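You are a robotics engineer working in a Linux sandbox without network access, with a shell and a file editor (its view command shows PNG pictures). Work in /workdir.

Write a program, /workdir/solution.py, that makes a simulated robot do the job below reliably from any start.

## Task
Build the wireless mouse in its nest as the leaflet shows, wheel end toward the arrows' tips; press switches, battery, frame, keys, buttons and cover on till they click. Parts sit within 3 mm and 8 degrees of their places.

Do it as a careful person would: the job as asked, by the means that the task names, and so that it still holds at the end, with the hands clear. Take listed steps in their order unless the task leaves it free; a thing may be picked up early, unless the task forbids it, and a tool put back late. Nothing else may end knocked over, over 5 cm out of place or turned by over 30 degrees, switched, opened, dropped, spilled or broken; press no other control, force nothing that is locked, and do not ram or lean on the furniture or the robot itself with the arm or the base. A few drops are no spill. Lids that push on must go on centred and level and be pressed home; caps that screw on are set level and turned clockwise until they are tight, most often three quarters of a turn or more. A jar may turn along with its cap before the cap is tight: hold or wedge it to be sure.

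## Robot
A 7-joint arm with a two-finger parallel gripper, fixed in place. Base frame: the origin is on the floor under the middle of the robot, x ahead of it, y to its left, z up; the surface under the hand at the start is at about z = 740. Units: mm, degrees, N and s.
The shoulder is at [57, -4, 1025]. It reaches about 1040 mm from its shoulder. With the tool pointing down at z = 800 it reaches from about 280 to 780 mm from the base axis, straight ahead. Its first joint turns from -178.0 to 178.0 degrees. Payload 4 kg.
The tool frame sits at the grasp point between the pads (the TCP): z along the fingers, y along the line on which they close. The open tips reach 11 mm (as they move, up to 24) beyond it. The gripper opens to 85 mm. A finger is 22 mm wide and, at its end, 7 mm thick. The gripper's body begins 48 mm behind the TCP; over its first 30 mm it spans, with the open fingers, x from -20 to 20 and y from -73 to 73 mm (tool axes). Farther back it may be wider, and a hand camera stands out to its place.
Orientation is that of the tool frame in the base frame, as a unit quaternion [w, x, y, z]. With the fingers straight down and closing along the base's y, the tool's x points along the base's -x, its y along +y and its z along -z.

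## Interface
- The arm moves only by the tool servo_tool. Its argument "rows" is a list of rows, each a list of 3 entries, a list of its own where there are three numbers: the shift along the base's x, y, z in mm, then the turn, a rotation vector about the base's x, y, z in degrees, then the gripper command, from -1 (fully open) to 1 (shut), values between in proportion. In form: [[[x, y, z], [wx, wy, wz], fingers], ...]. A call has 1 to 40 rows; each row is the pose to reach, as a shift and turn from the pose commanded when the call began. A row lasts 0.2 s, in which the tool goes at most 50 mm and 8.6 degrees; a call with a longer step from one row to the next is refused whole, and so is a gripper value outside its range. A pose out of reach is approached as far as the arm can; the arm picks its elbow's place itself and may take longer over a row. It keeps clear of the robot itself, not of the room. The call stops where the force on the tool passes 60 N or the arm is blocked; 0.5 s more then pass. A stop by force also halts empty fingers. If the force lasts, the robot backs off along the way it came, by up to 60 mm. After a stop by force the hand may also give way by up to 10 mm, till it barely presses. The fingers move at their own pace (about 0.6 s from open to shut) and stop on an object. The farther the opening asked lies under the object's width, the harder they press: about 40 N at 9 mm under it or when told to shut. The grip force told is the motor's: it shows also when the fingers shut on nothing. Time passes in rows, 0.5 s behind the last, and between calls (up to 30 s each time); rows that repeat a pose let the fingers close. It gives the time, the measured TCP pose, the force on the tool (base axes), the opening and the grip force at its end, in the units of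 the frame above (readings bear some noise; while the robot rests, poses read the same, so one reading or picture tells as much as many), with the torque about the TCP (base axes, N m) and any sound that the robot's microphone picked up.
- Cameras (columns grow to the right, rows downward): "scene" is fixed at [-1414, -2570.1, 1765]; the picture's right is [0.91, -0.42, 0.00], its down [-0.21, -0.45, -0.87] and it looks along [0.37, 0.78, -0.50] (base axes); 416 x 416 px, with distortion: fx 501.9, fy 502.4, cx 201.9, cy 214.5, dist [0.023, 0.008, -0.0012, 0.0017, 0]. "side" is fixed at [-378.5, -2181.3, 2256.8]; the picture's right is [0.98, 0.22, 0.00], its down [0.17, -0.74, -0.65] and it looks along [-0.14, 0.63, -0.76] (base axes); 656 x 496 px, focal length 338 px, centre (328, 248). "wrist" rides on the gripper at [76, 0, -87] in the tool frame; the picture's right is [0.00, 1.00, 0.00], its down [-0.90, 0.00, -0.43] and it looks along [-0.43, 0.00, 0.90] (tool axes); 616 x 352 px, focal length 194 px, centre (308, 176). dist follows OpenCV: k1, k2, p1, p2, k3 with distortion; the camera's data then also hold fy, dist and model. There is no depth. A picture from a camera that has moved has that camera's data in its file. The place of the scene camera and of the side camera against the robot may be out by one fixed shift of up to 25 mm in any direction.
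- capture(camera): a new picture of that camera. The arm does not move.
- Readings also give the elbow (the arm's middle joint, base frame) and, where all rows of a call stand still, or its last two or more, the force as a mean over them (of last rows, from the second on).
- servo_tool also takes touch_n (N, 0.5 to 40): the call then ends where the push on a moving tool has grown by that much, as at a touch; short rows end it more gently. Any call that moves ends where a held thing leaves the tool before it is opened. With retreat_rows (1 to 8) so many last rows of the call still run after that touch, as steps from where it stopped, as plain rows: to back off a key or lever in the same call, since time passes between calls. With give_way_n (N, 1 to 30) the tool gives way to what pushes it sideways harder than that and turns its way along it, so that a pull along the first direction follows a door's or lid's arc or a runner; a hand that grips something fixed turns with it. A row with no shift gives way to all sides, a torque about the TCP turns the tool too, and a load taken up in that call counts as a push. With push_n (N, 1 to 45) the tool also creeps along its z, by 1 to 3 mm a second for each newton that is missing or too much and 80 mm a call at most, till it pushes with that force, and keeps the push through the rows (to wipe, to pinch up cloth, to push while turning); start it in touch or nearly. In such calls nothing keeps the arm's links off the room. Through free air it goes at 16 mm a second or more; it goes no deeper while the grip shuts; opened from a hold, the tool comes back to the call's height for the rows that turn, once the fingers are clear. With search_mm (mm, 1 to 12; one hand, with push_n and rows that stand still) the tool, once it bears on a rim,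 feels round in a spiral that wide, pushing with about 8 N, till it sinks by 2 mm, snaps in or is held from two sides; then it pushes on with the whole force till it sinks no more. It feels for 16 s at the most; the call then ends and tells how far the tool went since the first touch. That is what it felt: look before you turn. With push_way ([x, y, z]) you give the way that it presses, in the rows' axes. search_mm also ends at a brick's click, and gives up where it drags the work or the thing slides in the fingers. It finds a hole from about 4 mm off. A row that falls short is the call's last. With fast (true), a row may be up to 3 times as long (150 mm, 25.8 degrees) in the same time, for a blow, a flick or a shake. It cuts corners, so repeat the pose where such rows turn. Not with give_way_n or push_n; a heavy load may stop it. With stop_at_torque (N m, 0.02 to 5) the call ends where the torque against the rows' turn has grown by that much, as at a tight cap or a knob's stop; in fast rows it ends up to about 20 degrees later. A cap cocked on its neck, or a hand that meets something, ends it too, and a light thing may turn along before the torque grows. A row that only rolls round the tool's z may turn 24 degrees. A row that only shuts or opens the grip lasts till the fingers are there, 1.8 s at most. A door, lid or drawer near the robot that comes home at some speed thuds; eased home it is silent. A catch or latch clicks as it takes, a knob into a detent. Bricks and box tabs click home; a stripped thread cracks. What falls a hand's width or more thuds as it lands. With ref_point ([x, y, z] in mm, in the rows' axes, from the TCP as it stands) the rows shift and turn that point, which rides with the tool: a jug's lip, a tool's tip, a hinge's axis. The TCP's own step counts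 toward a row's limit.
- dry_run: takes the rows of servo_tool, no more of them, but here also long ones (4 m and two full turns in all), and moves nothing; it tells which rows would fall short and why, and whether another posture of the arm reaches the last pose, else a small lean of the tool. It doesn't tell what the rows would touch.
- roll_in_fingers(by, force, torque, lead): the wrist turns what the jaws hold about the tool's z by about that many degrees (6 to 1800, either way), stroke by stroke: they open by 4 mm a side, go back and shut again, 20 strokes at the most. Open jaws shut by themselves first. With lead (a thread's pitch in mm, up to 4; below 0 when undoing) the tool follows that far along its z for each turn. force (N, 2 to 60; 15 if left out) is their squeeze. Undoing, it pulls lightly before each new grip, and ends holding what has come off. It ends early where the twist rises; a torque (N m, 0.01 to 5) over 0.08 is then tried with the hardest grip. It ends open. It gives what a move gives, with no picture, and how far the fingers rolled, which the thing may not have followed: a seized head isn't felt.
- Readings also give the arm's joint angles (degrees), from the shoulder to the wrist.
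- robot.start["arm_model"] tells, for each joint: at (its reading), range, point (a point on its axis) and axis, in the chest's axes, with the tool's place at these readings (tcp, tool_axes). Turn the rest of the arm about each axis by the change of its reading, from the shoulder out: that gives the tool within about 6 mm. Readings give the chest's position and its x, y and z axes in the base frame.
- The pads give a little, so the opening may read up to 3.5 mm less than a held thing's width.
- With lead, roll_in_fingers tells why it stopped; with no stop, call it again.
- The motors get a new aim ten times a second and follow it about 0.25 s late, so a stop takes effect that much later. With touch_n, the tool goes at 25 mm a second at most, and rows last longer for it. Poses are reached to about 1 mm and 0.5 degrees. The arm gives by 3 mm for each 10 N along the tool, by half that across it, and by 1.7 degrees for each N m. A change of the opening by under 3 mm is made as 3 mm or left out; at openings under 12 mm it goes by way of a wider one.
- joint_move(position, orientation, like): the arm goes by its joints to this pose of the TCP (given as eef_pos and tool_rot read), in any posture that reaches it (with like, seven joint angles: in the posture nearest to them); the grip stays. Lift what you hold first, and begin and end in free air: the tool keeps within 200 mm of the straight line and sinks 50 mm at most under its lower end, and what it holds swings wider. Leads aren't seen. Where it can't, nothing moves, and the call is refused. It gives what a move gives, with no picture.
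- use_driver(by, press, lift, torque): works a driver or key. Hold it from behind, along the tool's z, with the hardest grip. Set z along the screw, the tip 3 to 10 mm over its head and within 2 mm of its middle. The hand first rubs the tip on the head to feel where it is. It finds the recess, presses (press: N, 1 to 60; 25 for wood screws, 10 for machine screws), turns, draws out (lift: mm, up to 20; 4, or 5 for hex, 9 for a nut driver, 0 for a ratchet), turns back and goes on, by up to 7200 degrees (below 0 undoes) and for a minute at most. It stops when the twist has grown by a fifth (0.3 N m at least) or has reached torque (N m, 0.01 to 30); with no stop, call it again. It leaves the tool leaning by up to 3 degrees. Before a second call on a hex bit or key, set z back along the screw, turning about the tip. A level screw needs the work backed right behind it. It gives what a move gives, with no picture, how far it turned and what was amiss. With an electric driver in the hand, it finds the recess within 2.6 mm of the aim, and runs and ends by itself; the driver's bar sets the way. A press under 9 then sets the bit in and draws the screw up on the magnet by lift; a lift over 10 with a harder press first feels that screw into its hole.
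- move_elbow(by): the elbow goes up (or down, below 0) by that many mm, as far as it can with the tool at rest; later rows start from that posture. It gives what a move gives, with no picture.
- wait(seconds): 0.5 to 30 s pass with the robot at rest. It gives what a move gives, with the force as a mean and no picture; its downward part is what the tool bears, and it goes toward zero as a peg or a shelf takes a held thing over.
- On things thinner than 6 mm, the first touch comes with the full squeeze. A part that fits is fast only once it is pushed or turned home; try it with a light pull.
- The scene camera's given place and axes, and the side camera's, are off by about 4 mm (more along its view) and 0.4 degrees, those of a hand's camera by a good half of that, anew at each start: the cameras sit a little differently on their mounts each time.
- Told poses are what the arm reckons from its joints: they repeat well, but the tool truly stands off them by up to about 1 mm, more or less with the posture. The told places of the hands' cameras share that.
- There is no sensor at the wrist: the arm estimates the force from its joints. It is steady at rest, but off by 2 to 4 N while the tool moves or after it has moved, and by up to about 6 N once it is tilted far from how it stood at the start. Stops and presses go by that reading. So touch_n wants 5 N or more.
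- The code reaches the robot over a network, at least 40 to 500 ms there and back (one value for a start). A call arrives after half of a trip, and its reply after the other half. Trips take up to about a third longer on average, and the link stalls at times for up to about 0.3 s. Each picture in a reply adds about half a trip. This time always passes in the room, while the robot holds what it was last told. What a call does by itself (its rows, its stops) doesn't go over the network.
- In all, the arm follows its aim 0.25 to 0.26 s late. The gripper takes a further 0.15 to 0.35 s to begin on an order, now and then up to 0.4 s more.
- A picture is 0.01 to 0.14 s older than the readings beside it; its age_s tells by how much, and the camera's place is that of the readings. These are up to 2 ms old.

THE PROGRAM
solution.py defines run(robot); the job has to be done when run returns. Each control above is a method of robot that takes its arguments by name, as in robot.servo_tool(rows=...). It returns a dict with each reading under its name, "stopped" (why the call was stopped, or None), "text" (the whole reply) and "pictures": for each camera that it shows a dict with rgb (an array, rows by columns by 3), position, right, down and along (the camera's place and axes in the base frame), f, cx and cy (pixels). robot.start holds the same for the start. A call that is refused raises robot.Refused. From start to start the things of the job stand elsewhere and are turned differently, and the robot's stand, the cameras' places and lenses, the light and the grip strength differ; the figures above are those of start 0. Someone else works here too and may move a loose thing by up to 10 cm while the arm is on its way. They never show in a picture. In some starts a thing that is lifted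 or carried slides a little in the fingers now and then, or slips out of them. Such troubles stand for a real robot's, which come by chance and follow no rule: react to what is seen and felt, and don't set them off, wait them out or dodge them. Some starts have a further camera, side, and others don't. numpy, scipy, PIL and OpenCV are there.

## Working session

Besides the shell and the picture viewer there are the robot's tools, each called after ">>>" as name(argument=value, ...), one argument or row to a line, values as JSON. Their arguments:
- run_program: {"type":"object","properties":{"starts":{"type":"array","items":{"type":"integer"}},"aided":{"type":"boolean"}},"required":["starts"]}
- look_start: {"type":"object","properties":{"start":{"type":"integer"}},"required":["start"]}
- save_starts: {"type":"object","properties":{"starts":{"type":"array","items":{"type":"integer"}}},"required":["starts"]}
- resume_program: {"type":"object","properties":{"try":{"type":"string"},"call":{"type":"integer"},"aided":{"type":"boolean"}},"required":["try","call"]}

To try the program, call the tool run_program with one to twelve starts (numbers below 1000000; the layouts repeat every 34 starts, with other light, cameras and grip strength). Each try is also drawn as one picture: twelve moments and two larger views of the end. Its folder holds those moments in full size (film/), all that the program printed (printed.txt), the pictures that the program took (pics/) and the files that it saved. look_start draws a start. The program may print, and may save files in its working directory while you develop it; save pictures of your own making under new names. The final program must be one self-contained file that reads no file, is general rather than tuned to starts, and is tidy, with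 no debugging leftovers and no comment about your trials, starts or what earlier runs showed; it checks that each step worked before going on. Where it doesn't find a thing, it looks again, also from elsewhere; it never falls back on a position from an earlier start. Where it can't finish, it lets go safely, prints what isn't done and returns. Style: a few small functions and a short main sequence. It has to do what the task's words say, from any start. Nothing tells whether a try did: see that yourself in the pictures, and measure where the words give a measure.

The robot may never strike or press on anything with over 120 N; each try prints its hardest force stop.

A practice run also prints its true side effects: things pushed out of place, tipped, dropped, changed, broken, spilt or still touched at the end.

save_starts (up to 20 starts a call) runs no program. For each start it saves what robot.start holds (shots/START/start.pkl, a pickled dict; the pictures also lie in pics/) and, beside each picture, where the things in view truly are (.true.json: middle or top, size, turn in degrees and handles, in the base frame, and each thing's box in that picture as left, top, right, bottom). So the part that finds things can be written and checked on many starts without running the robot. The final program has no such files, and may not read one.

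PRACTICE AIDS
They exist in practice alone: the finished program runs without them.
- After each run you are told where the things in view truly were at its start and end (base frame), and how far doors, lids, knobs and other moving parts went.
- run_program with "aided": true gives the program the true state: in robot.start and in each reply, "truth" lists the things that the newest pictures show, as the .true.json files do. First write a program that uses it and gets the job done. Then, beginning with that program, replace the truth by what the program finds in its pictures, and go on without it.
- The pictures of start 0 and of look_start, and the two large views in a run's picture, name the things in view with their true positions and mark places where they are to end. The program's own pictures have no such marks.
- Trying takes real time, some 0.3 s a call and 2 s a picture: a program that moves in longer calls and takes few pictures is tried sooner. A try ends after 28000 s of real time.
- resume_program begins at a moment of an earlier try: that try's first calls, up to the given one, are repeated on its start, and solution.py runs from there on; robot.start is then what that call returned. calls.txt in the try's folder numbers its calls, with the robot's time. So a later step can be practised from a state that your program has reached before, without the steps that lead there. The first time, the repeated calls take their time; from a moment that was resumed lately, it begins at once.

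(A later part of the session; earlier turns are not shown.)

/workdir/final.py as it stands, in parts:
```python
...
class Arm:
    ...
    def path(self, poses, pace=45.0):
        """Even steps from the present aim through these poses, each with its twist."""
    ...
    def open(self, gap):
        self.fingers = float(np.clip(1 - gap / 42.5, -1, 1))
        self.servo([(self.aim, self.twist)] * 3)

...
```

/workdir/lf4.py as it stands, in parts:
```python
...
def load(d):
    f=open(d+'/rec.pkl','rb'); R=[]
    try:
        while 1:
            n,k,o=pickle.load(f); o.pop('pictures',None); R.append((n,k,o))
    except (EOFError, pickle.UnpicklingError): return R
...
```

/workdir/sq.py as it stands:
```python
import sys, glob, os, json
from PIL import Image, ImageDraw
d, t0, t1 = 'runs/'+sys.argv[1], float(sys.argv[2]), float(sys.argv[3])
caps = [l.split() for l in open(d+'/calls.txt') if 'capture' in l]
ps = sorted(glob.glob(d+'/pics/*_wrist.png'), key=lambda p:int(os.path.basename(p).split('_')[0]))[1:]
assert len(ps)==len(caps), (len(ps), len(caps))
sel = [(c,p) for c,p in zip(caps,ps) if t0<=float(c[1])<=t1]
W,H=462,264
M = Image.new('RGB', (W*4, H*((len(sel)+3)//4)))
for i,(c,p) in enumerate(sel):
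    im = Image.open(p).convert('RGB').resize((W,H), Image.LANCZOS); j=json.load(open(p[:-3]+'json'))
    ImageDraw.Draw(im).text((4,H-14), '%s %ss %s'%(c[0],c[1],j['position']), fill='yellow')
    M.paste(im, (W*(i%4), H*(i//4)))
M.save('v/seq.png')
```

```bash
cd /workdir && sed -n 1,140p solution.py
```

```text
"""Builds the wireless mouse in its nest, guided by the hand camera."""
import contextlib
import functools
import itertools

import cv2
import numpy as np
from scipy.ndimage import binary_fill_holes
from scipy.spatial import ConvexHull
from scipy.spatial.transform import Rotation


class Trouble(Exception):
    """A step did not work."""


class Missing(Exception):
    """A part can't be had."""


class Slip(Trouble):
    """The held part has fallen."""


# ---------------------------------------------------------------- poses (4 x 4, mm and degrees)

def shift(x=0.0, y=0.0, z=0.0):
    T = np.eye(4)
    T[:3, 3] = x, y, z
    return T


def turn(x=0.0, y=0.0, z=0.0):
    """The turn with this rotation vector."""
    T = np.eye(4)
    T[:3, :3] = cv2.Rodrigues(np.radians([x, y, z]))[0]
    return T


def at(x, y, z, yaw=0.0):
    return shift(x, y, z) @ turn(z=yaw)


def raised(pose, by):
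    return shift(z=by) @ pose


def hand(x, y, z, heading, lean=0.0):
    """A tool pose with the camera's side toward heading and the fingers leaning that way."""
    return at(x, y, z, heading) @ turn(y=-lean) @ turn(x=180)


inv = np.linalg.inv


def apply(T, points):
    return np.asarray(points, float) @ T[:3, :3].T + T[:3, 3]


def rotvec(T):
    return Rotation.from_matrix(T[:3, :3]).as_rotvec(degrees=True)


def wrap(angle):
    return (angle + 180) % 360 - 180


def bearing(v):
    return np.degrees(np.arctan2(v[1], v[0]))


def apart(A, B):
    """Level distance between two poses."""
    return np.linalg.norm(A[:2, 3] - B[:2, 3])


# ---------------------------------------------------------------- shapes

SIDES = (-1, 1)


def rect(x, y, width, length):
    return np.array([[-1, -1], [1, -1], [1, 1], [-1, 1]]) * [width / 2, length / 2] + [x, y]


def disc(x, y, radius, corners=16):
    angles = np.arange(corners) * 2 * np.pi / corners
    return np.c_[np.cos(angles), np.sin(angles)] * radius + [x, y]


def both_sides(half):
    half = np.array(half, float)
    return np.r_[half, half[::-1] * [-1, 1, 1][:half.shape[1]]]


def level(outline, *heights):
    """The outline's corners at each of these heights."""
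    return np.vstack([np.c_[outline, np.full(len(outline), z)] for z in heights])


def box(x, y, width, length, foot, top):
    return level(rect(x, y, width, length), foot, top)


class Shape:
    """A thing as the camera sees it, made of convex solids and flat marks.

    Sharp solids show all their edges and smooth ones their outline; hollow ones hide nothing, blocks only hide.
    Inner marks lie in the first smooth solid and show from below.
    """

    def __init__(self, sharp=(), smooth=(), hollow=(), blocks=(), marks=(), inner=()):
        self.corners = np.vstack([*sharp, *smooth, *hollow, *blocks, *marks])
        self.hulls = [ConvexHull(solid) for solid in [*sharp, *smooth, *blocks]]
        drawn = [*enumerate(self.hulls[:len(sharp) + len(smooth)]), *((-1, ConvexHull(solid)) for solid in hollow)]
        up = np.array([0.0, 0.0, 1.0])
        edges = [(a, b, up, -up, False, -1) for mark in marks for a, b in zip(mark, np.roll(mark, 1, 0))]
        edges += [(a, b, -up, -up, True, len(sharp)) for mark in inner for a, b in zip(mark, np.roll(mark, 1, 0))]
        for k, hull in drawn:
            for (face, j), other in np.ndenumerate(hull.neighbors):
                n1, n2 = hull.equations[[face, other], :3]
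                if other > face and n1 @ n2 < 0.99999:
                    ends = hull.points[np.delete(hull.simplices[face], j)]
                    edges.append((*ends, n1, n2, 0 <= k < len(sharp) and n1 @ n2 < 0.7, k))
        samples = []
        for a, b, *rest in edges:
            length = np.linalg.norm(b - a)
            count = int(length / 1.3) + 1
            samples += [(a + (b - a) * (i + 0.5) / count, (b - a) / length, *rest) for i in range(count)]
        self.points, self.ways, self.n1, self.n2, self.sharp, self.owner = map(np.array, zip(*samples))

    def hides(self, points, eye, owner=-1):
        """Which of these points are hidden from the eye by the shape."""
        rays = eye - points
        hidden = np.zeros(len(points), bool)
        for k, hull in enumerate(self.hulls):
            height = points @ hull.equations[:, :3].T + hull.equations[:, 3] + 0.02
            slope = rays @ hull.equations[:, :3].T + 1e-9
            enter = np.where(slope < 0, -height / slope, 0).max(1)
            leave = np.where(slope > 0, -height / slope, 1).min(1)
```

```bash
cd /workdir && sed -n '/^def run/,$p' solution.py; grep -n "^def \|^class " solution.py | sed -n 1,200p | tail -70; for s in 244 272 234 240 242; do echo == $s; awk '{print $4}' runs/055_start$s/calls.txt | sort | uniq -c | tr '\n' ' '; echo; done
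```

```text
def run(robot):
    bench = Bench(Arm(robot))
    try:
        prepare(bench)
        for step in STEPS:
            install(bench, step)
    except Exception as reason:
        print(f"Stopped: {reason}.")
    park(bench)
    report(bench)
72:def apart(A, B):
82:def rect(x, y, width, length):
86:def disc(x, y, radius, corners=16):
91:def both_sides(half):
96:def level(outline, *heights):
101:def box(x, y, width, length, foot, top):
105:class Shape:
152:def tip_depth(gap):
157:def hand_balls(gap):
167:def finger_shape(gap):
184:def covered(size, clouds, margin):
192:class View:
299:def align(scene, spread, reaches):
325:def nudged(pose, values, axes=np.eye(4)):
332:def fit(shape, pose, views, spread, others=(), axes=np.eye(4), reaches=(3, 2, 1.5, 1.25)):
341:def inset(outline, by):
348:def grip(x, y, z, heading, width, lean=0.0):
353:class Part:
456:def upright(pose):
464:def around(point, radius):
470:def search(part, rests, views, points, spread=ON_TABLE, weight=lambda pose: 1):
490:def told_pose(reading):
496:def told_camera(picture):
502:class Arm:
663:def cell(layer, points):
669:def room(blocked):
674:def large_patches(cells):
681:def spot_nest(view, z):
700:class Bench:
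870:def kinds(signs):
879:def overlook(bench, point, slant=0):
893:def silhouette(view, part, pose, margin):
897:def shows_colour(view, part, pose):
905:def stands_alone(view, part, pose):
913:def rock(part, pose, views, weight):
922:def search_tilted(bench, part, views, middle, weight=lambda pose: 1):
938:def examine(bench, part, point, lost=False):
975:def changes(bench, view, before):
987:def examine_nest(bench, part):
1008:def finds(bench, part, near):
1024:def locate(bench, part, near):
1037:def whiteness(view, part, pose):
1046:def right_way_round(bench, part, pose, view):
1064:class Grasp:
1100:def easiest(bench, view, part, pose, holds, skews=(0,), rolls=(0,)):
1111:def take(bench, grasp, above):
1140:def look_at_held(bench):
1155:def let_go(arm, gap):
1160:def free_spot(bench, lean):
1183:def set_down(bench, lean):
1204:def turned_holds(part, holds):
1209:def tipping_holds(part, pose, table):
1226:def rolling_holds(part, pose, table):
1234:def moving_holds(part, pose, steepest):
1251:def pick_up(bench, part, hold, near=None):
1278:class Step:
1307:def mouse_pose(bench, *views):
1320:def insert(bench, step):
1341:def press(arm, tips):
1357:def check_seated(bench, step):
1372:def press_again(bench):
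1384:def withdraw(bench):
1395:def lies_in_place(bench, step, pose, view):
1403:def put_back(bench):
1411:def recover(bench, step, may_stay):
1431:def install(bench, step):
1449:def prepare(bench):
1462:def park(bench):
1474:def report(bench):
1483:def run(robot):
== 244
    210 capture      18 joint_move       4 move_elbow     631 servo_tool 
== 272
    182 capture      12 joint_move       4 move_elbow     557 servo_tool 
== 234
    179 capture      11 joint_move       2 move_elbow     526 servo_tool 
== 240
    177 capture      11 joint_move       2 move_elbow     523 servo_tool 
== 242
    175 capture      11 joint_move       4 move_elbow     499 servo_tool 
```

View /workdir/runs/055_start244/film.png

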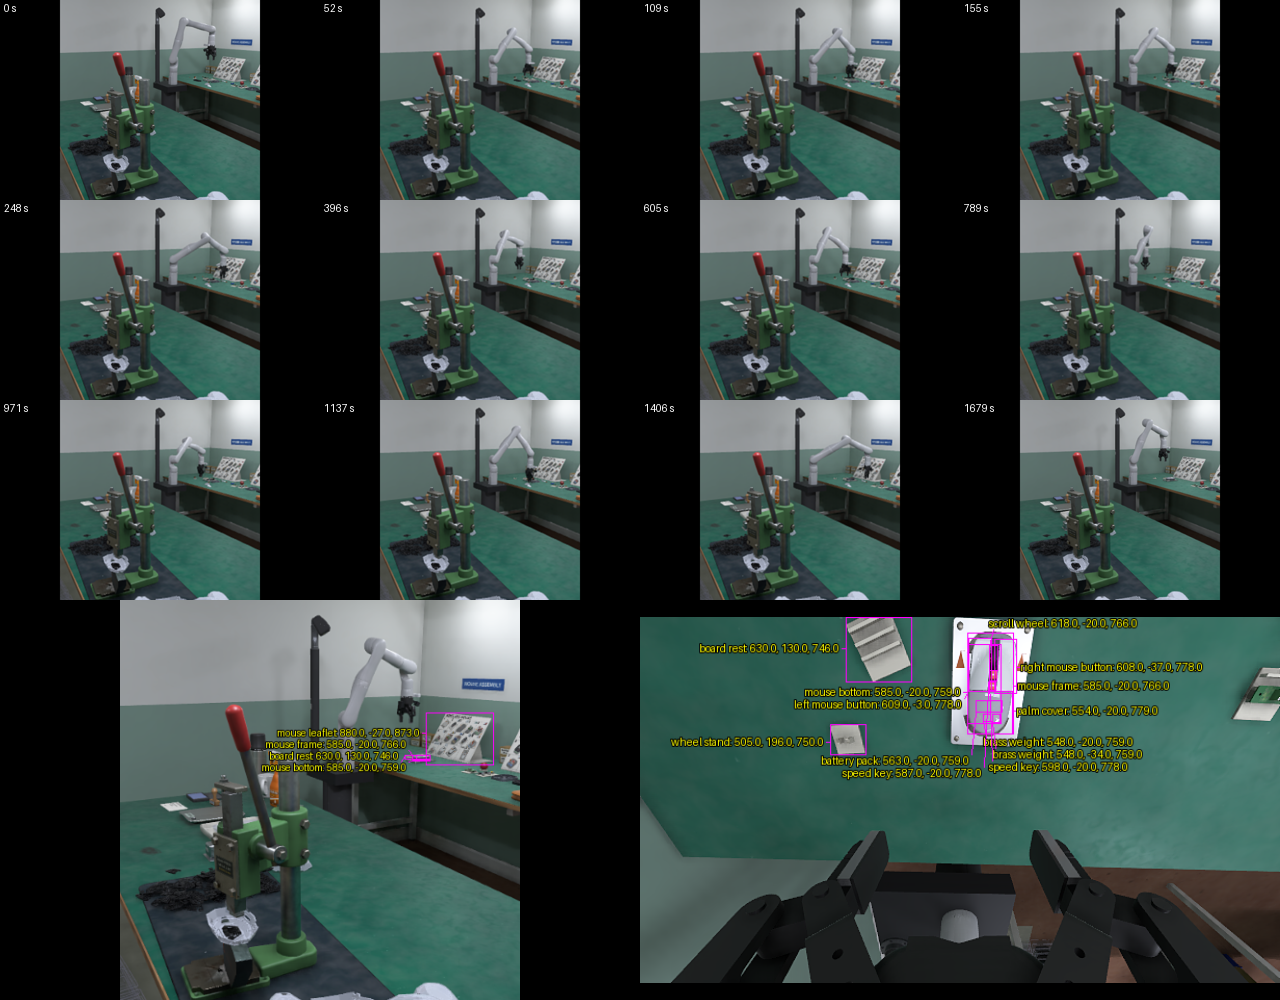

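```bash
cd /workdir && sed -n 1105,1160p solution.py; sed -n 1251,1482p solution.py
```

```text
        if grasp.risk < least and bench.allows(grasp.tool(pose), min(85, grasp.gap + 8)):
            if (effort := grasp.effort(bench, view)) < least:
                best, least = grasp, effort
    return best


def take(bench, grasp, above):
    """Looks at the part once more from just over it, then grips and lifts it."""
    if not grasp:
        raise Trouble("it is out of reach")
    arm, part, pose, width = bench.arm, grasp.part, grasp.pose, grasp.hold[1]
    bench.failed.append(grasp.tool(pose))
    arm.open(grasp.gap)
    view = bench.look_from(raised(grasp.tool(pose), 26))
    seen, score = fit(part.shape, pose, [view], ON_TABLE)
    if score < 0.35 or apart(seen, pose) > 3:
        raise Trouble("it has been moved")
    pose, _ = fit(part.shape, pose, [above, view], [3, 3, 0.5, 0.01, 0.01, 8], reaches=(2, 1.5, 1.25))
    goal = grasp.tool(pose)
    arm.feel(goal, 7, pace=3)
    if arm.tool[2, 3] - goal[2, 3] > 1.6:
        raise Trouble("the fingers met something")
    if width > 20:
        arm.open(width - 6)
    if arm.gap > width - 4:
        arm.open(0)
    miss = (inv(arm.tool) @ goal)[:3, 3]
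    if not width - 4 < arm.gap < width + 2.5 + abs(grasp.skew) * width / 400:
        raise Trouble("the fingers missed it")
    bench.failed.pop()
    bench.sightings = [(middle, signs) for middle, signs in bench.sightings if np.linalg.norm((middle - pose[:3, 3])[:2]) > 16]
    arm.part, arm.held = part, shift(miss[0], 0, miss[2] + tip_depth(width)) @ inv(grasp.hold[0])
    arm.go(raised(goal, 22), pace=8)


def look_at_held(bench):
    """A view, with the held part's pose in the fingers brought up to date; it must not have slid far."""
    arm, view = bench.arm, bench.look()
    pose = view.tool @ arm.held
    spread = [2, 0.3, 1 if arm.part in (LEFT, RIGHT) else 0.1, 0.3, 0.3, 2]
    seen, score = fit(arm.part.shape, pose, [view], spread, axes=view.tool)
    tilted, other = max((fit(arm.part.shape, view.tool @ shift(z=21) @ turn(y=12 * s) @ shift(z=-20) @ arm.held, [view],
                             [3, 0.3, 3, 0.3, 8, 2], axes=view.tool) for s in SIDES), key=lambda found: found[1])
    new = inv(view.tool) @ seen
    if score < 0.3 or apart(seen, pose) > 2.2 or (other > score + 0.2 and np.linalg.norm(rotvec(inv(seen) @ tilted)) > 7):
        raise Trouble("it has slid in the fingers")
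    arm.held = new
    return view


def let_go(arm, gap):
    arm.part = arm.held = None
    arm.open(gap)


def free_spot(bench, lean):
def pick_up(bench, part, hold, near=None):
    """Finds a part, stands it up or fetches it if need be, and takes it by this hold."""
    arm = bench.arm
    for _ in range(5):
        pose, view = locate(bench, part, near)
        roll = pose[2, 2] < -0.7 and part.large
        righting_holds = rolling_holds if roll else tipping_holds
        holds = turned_holds(part, [hold]) if upright(pose) else righting_holds(part, pose, bench.table)
        grasp = direct = easiest(bench, view, part, pose, holds)
        if not direct or direct.snags(bench, view):
            fetch = easiest(bench, view, part, pose, moving_holds(part, pose, 60), range(-24, 25, 6), (-5, -3, 0, 3, 5))
            if fetch and (not direct or fetch.snags(bench, view) < direct.snags(bench, view)):
                grasp = fetch
        if not grasp:
            bench.failed.extend(PATIENCE * [pose])
        take(bench, grasp, view)
        if grasp is direct and upright(pose):
            arm.held = arm.held @ grasp.hold[0] @ inv(hold[0])
            return look_at_held(bench)
        rise = np.degrees(np.arccos(np.clip(pose[2, 2], -1, 1))) if grasp is direct else 0
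        set_down(bench, min(ROLLED if roll else TIPPED, arm.polar(grasp.tool(pose))[5] + rise))
        near = bench.left[-1][1]
    raise Trouble("it couldn't be brought into a position to take it")


# ---------------------------------------------------------------- fitting parts

class Step:
    """A part's place in the mouse.

    entry: how high over its place it may meet its guides; lodged: how high over it it is surely in them.
    press: where the shut finger tips press it home.
    """

    def __init__(self, part, place, entry, lodged, press=None, hold=None, play=4.0):
        self.part, self.place, self.entry, self.lodged = part, shift(*place), entry, lodged
        self.press, self.hold, self.play = press, hold or part.hold, play


STEPS = [
    Step(BOTTOM, (0, 0, 0), 10, 2.5, play=10),
    Step(LENS, (0, -3.5, 2.4), 3, 1.2),
    Step(BOARD, (0, 15.55, 7.8), 10.5, 2),
    Step(SWITCH, (-0.3, 10.9, 9.4), 3, 3.3, hand(4.5, 0, 6.5, 0), grip(3, 0, 3, 0, 12.6), play=3),
    *(Step(SWITCH, (s * 16.45, 32.8, 9.4), 3, 1.8, hand(s * 6.5, 0, 6.5, 0), play=3) for s in SIDES),
    Step(WHEEL, (0, 33.5, 16.3), 14, 1.4),
    *(Step(WEIGHT, (x, -36.6, 2.4), 5, 2.5) for x in (-14, 0, 14)),
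    Step(BATTERY, (0, -21.7, 2.4), 5, 2.8, hand(0, 2, 12.2, 90)),
    Step(FRAME, (0, 0, 7.7), 23, 2.8, hand(0, 5, 15, 90), play=10),
    *(Step(KEY, (0, y, 19.9), 4, 2.2, hand(0, -5, 15.1, 90)) for y in (13.3, 2)),
    Step(LEFT, (-17.05, 23.8, 19.5), 10, 6, hand(-2, 8, 10.3, 0)),
    Step(RIGHT, (17.05, 23.8, 19.5), 10, 6, hand(2, 8, 10.3, 0)),
    Step(COVER, (0, -30.9, 19.5), 5, 3.5, hand(0, 5, 16.3, 0), play=10),
]


def mouse_pose(bench, *views):
    """The pose of the nest with all that is fitted in it, as these views show it."""
    arm = bench.arm
    held = [(arm.part.shape, views[0].tool @ arm.held)] if arm.part else []

    def scene(values):
        bodies = bench.bodies(nudged(bench.nest, values))
        return [(view, view.camera, *body, bodies + held) for view in views for body in bodies if body[0] is not BOTTOM.shape]

    values, score = align(scene, [0.5, 0.5, 0.01, 0.01, 0.01, 0.4], (2.5, 2, 1.5, 1.25))
    return nudged(bench.nest, values)


def insert(bench, step):
    """Sets the held part into its guides, feeling for them if it lands on a rim."""
    arm = bench.arm
    for _ in range(2):
        bench.travel(raised(bench.nest @ step.place @ inv(arm.held), max(step.entry, 10) + 14))
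        seat = mouse_pose(bench, look_at_held(bench)) @ step.place
        goal = seat @ inv(arm.held)
        if step.part is COVER:
            arm.go(*(seat @ shift(0, -2.5, z) @ inv(arm.held) for z in (20, step.entry + 1.5)), pace=8)
        arm.land(raised(goal, step.entry + 1.5))
        arm.feel(raised(goal, -4), 6)
        if (arm.tool - goal)[2, 3] > step.lodged:
            arm.servo([(arm.aim, arm.twist)] * 2, push_n=8, search_mm=3)
            arm.relax()
        if bench.spare_clicks() > 0 or (arm.tool - goal)[2, 3] <= step.lodged:
            let_go(arm, step.hold[1] + step.play)
            return arm.go(raised(arm.aim, 24), pace=6)
        arm.go(raised(arm.aim, step.entry + 4), pace=6)
    raise Trouble("it won't go into its place")


def press(arm, tips):
    """Presses with the shut fingers, up to three times, till there is a click."""
    tool, clicks = tips @ shift(z=-tip_depth(0)), arm.clicks
    arm.open(0)
    for force in (32, 32, 38):
        arm.go(raised(tool, max(25, (arm.aim - tool)[2, 3])), raised(tool, 7))
        arm.feel(raised(tool, -6), 6)
        arm.feel(raised(arm.aim, -30), force)
        height = (arm.tool - tool)[2, 3]
        arm.go(raised(tool, 25), pace=8)
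        if arm.clicks > clicks:
            return
    if abs(height) > 0.7:
        raise Trouble("it doesn't click")


def check_seated(bench, step):
    """Makes sure that the part lies in its place, and presses it home if it has to click; gives the last views."""
    views = bench.overview()
    if bench.spare_clicks() > 0:
        return views
    seat = mouse_pose(bench, *views) @ step.place
    pose, score = fit(step.part.shape, seat, views, [3, 3, 2, 0.01, 0.01, 8], bench.bodies())
    if score < 0.25 or apart(pose, seat) > 3 or abs(rotvec(inv(seat) @ pose)[2]) > 8:
        raise Trouble("it isn't in its place")
    if step.press is None:
        return views
    press(bench.arm, seat @ step.press)
    return bench.overview()


def press_again(bench):
    """If a catch has come undone: presses the fitted parts that the frame doesn't cover, till it has clicked again."""
    parts = [step.part for step in bench.fitted]
    first = min(parts.index(FRAME) + 1, len(parts) - 1) if FRAME in parts else 0
    for step in reversed(bench.fitted[first:]):
        if step.press is not None and bench.spare_clicks() < 0:
            tips = bench.nest @ step.place @ step.press
            bench.travel(raised(tips, 50))
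            with contextlib.suppress(Trouble):
                press(bench.arm, tips)


def withdraw(bench):
    """Opens the hand, and takes it up and out of a steep lean."""
    arm = bench.arm
    let_go(arm, min(85, arm.gap + 8))
    arm.go(raised(arm.aim, 25), pace=8)
    radius, angle, _, *turns = arm.polar(arm.aim)
    if turns[2] > 40:
        bench.travel(arm.unpolar(min(radius, 590), angle, bench.table + 130, *turns))
        arm.swing(arm.unpolar(min(radius, 590) - 30, angle, bench.table + 130))


def lies_in_place(bench, step, pose, view):
    """Whether a part that was found in the nest lies in its own place, the right way round."""
    part, off = step.part, inv(bench.nest @ step.place) @ pose
    askew = min(np.linalg.norm(rotvec(off @ turn(z=angle))) for angle in part.turns)
    face_up = not part.spot or whiteness(view, part, pose) > 0.15
    return np.linalg.norm(off[:2, 3]) < 2.5 and off[2, 3] < step.lodged + 1 and askew < 16 and face_up


def put_back(bench):
    """Puts the held part on the table; gives the point where it lies."""
    arm = bench.arm
    arm.go(raised(arm.aim, 20), pace=8)
    set_down(bench, np.clip(arm.polar(arm.aim)[5], -30, TIPPED))
    return bench.left[-1][1]


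def recover(bench, step, may_stay):
    """After a mishap: gets the part onto the table, and gives the point about which it should be.

    If it may stay, and lies in its place, it is left there and no point is given.
    """
    arm, part = bench.arm, step.part
    if not arm.part:
        bench.left.append((part, np.r_[arm.tool[:2, 3], bench.table]))
        withdraw(bench)
        if bench.spare_clicks() > 0:
            return None
        if not (found := examine_nest(bench, part)):
            return bench.left[-1][1]
        pose, view = found
        if may_stay and lies_in_place(bench, step, pose, view):
            return None
        take(bench, easiest(bench, view, part, pose, moving_holds(part, pose, 30), range(-45, 46, 15)), view)
    return put_back(bench)


def install(bench, step):
    """Takes a part and fits it, over again if something goes wrong."""
    bench.failed = []
    for attempt in range(20):
        try:
            near = recover(bench, step, may_stay=attempt % 2) if attempt else None
            if near is not None or not attempt:
                press_again(bench)
                pick_up(bench, step.part, step.hold, near)
                insert(bench, step)
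            views = check_seated(bench, step)
            bench.fitted.append(step)
            return bench.remember(views)
        except Trouble as trouble:
            reason = trouble
    raise Missing(f"the {step.part.name} couldn't be fitted: {reason}")


def prepare(bench):
    """Finds the nest and the parts, and calibrates the hand camera."""
    for turned in (0, 6, -6):
        try:
            bench.find_nest(first=not turned)
            bench.survey(turned)
            bench.calibrate()
            return bench.remember(bench.overview())
        except Trouble as trouble:
            reason = trouble
    raise Missing(reason)


def park(bench):
    """Puts down what the hand still holds, and takes it well clear of everything."""
    arm = bench.arm
    with contextlib.suppress(Trouble):
        if arm.part:
            put_back(bench)
    with contextlib.suppress(Trouble):
        withdraw(bench)
        arm.go(raised(arm.aim, 30))
        bench.travel(arm.unpolar(430, arm.polar(arm.aim)[1], bench.table + 250))


def report(bench):
    if len(bench.fitted) < len(STEPS):
        print("Not fitted:", ", ".join(step.part.name for step in STEPS[len(bench.fitted):]))
    elif bench.spare_clicks() < 0:
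        print("All parts are in, but one of them hasn't clicked home.")
    else:
        print("The mouse is built.")
```

```bash
cd /workdir && python - <<'F'
import glob,json,os,numpy as np
for s in (244,):
    d='runs/055_start%d'%s
    caps=[l.split() for l in open(d+'/calls.txt') if 'capture' in l]
    ps=sorted(glob.glob(d+'/pics/*_wrist.png'),key=lambda p:int(os.path.basename(p).split('_')[0]))[1:]
    out=[]
    for c,p in zip(caps,ps):
        j=json.load(open(p[:-3]+'json')); P=np.array(j['position']); a=np.array(j['along'])
        t=(745-P[2])/a[2]; g=P+t*a
        out.append('%s:%d,%d/%d'%(c[1].split('.')[0],g[0],g[1],P[2]-740))
    print(s,' '.join(out))
F
```

```text
244 9:473,1/386 13:268,-271/311 15:384,-110/311 18:390,90/310 21:284,259/311 23:375,351/310 25:495,185/312 28:532,-13/311 31:482,-213/311 33:351,-371/311 36:490,-414/319 38:611,-231/319 41:657,-19/319 43:626,196/320 46:519,386/319 51:584,27/152 56:554,-16/176 58:523,-16/145 62:585,-61/152 65:616,-22/176 69:630,-24/145 82:530,20/153 86:605,19/152 90:385,43/160 96:435,55/133 104:435,56/129 108:589,-18/142 123:530,19/152 125:604,19/152 130:526,242/160 135:580,263/143 141:582,262/139 145:581,-22/154 157:530,19/152 159:605,20/153 163:580,124/160 169:628,143/153 176:629,142/150 178:595,-3/159 191:529,20/152 194:604,19/152 198:604,-75/159 202:656,-93/142 209:654,-73/142 219:657,-102/138 240:572,-181/160 242:542,-263/160 249:613,-191/141 253:605,-183/138 295:541,-210/160 297:506,-291/160 302:600,-229/140 308:602,-228/136 313:596,-24/158 325:529,20/153 327:604,19/152 344:529,20/152 346:604,19/152 351:641,253/160 356:688,260/141 360:687,249/138 399:605,244/160 402:641,163/160 406:662,265/140 412:665,265/135 416:617,-4/157 436:617,-4/158 480:521,80/160 482:536,-6/159 486:582,91/140 493:584,92/135 504:530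,20/153 506:605,20/153 512:527,71/159 515:540,-15/159 519:583,89/140 526:585,89/135 552:474,79/160 554:490,-6/159 559:536,91/140 565:538,91/136 570:618,-6/157 604:530,19/153 606:604,21/152 652:528,19/152 654:604,19/152 661:564,3/160 663:565,-84/159 669:625,74/137 706:604,244/159 709:640,163/159 716:638,266/142 723:659,265/141 727:667,264/141 746:529,19/153 748:605,20/152 755:550,280/159 758:594,203/159 766:580,298/142 775:596,311/142 779:603,315/141 822:436,312/159 824:491,244/159 830:471,356/140 836:470,357/136 844:616,-4/157 874:529,20/153 876:604,19/153 903:529,20/151 905:604,19/152 910:459,277/159 912:509,203/160 918:493,313/142 921:485,319/138 961:604,244/159 963:641,163/160 968:661,265/139 974:663,265/135 978:618,-39/157 991:530,19/152 993:605,20/152 1010:530,20/152 1012:604,19/152 1017:461,178/160 1021:508,198/160 1027:509,198/156 1030:615,-19/170 1047:530,20/153 1049:604,20/153 1053:592,-138/160 1057:655,-149/146 1063:656,-149/141 1068:548,-11/156 1079:530,19/153 1081:604,20/152 1086:657,57/159 1090:719,60/145 1096:721,59/142 1100:547,-25/156 1124:529,19/153 1126:604,20/153 1130:432,-110/160 1134:493,-126/145 1140:495,-126/141 1144:548,-39/156 1159:530,20/153 1161:604,20/153 1165:612,-305/159 1171:653,-338/145 1179:653,-340/141 1183:567,-18/155 1199:530,20/153 1201:604,20/152 1222:529,19/152 1224:604,19/152 1228:524,-120/159 1232:576,-133/133 1240:578,-133/130 1243:582,-17/162 1260:529,20/153 1262:604,19/152 1284:529,20/152 1286:604,20/152 1290:403,-130/160 1293:460,-145/141 1297:464,-144/121 1335:569,-122/159 1337:549,-208/159 1344:617,-137/146 1350:618,-139/141 1354:588,-18/173 1368:530,20/152 1370:604,20/152 1392:529,19/152 1394:604,20/152 1398:630,-185/159 1400:603,-269/158 1407:671,-198/141 1412:668,-196/122 1453:569,-122/160 1455:549,-208/160 1461:618,-138/145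 1467:619,-140/141 1471:577,-18/174 1485:530,20/154 1487:605,19/153 1491:643,-130/160 1500:681,-140/131 1508:679,-141/127 1514:608,-3/159 1526:529,19/153 1528:604,19/152 1546:530,20/151 1548:605,20/152 1552:302,-276/160 1560:317,-314/131 1568:316,-314/127 1573:609,-38/159 1592:530,20/153 1594:604,20/153 1612:529,19/152 1614:605,20/153 1618:347,-180/160 1623:407,-192/132 1630:409,-190/129 1634:568,-18/161 1649:529,20/152 1651:604,19/152 1668:529,20/153 1670:604,19/152
```

```bash
cd /workdir && python sq.py 055_start244 410 610 && cp v/seq.png v/seq_a.png && python sq.py 055_start244 650 880 && cp v/seq.png v/seq_b.png
```

```text
(no output)
```

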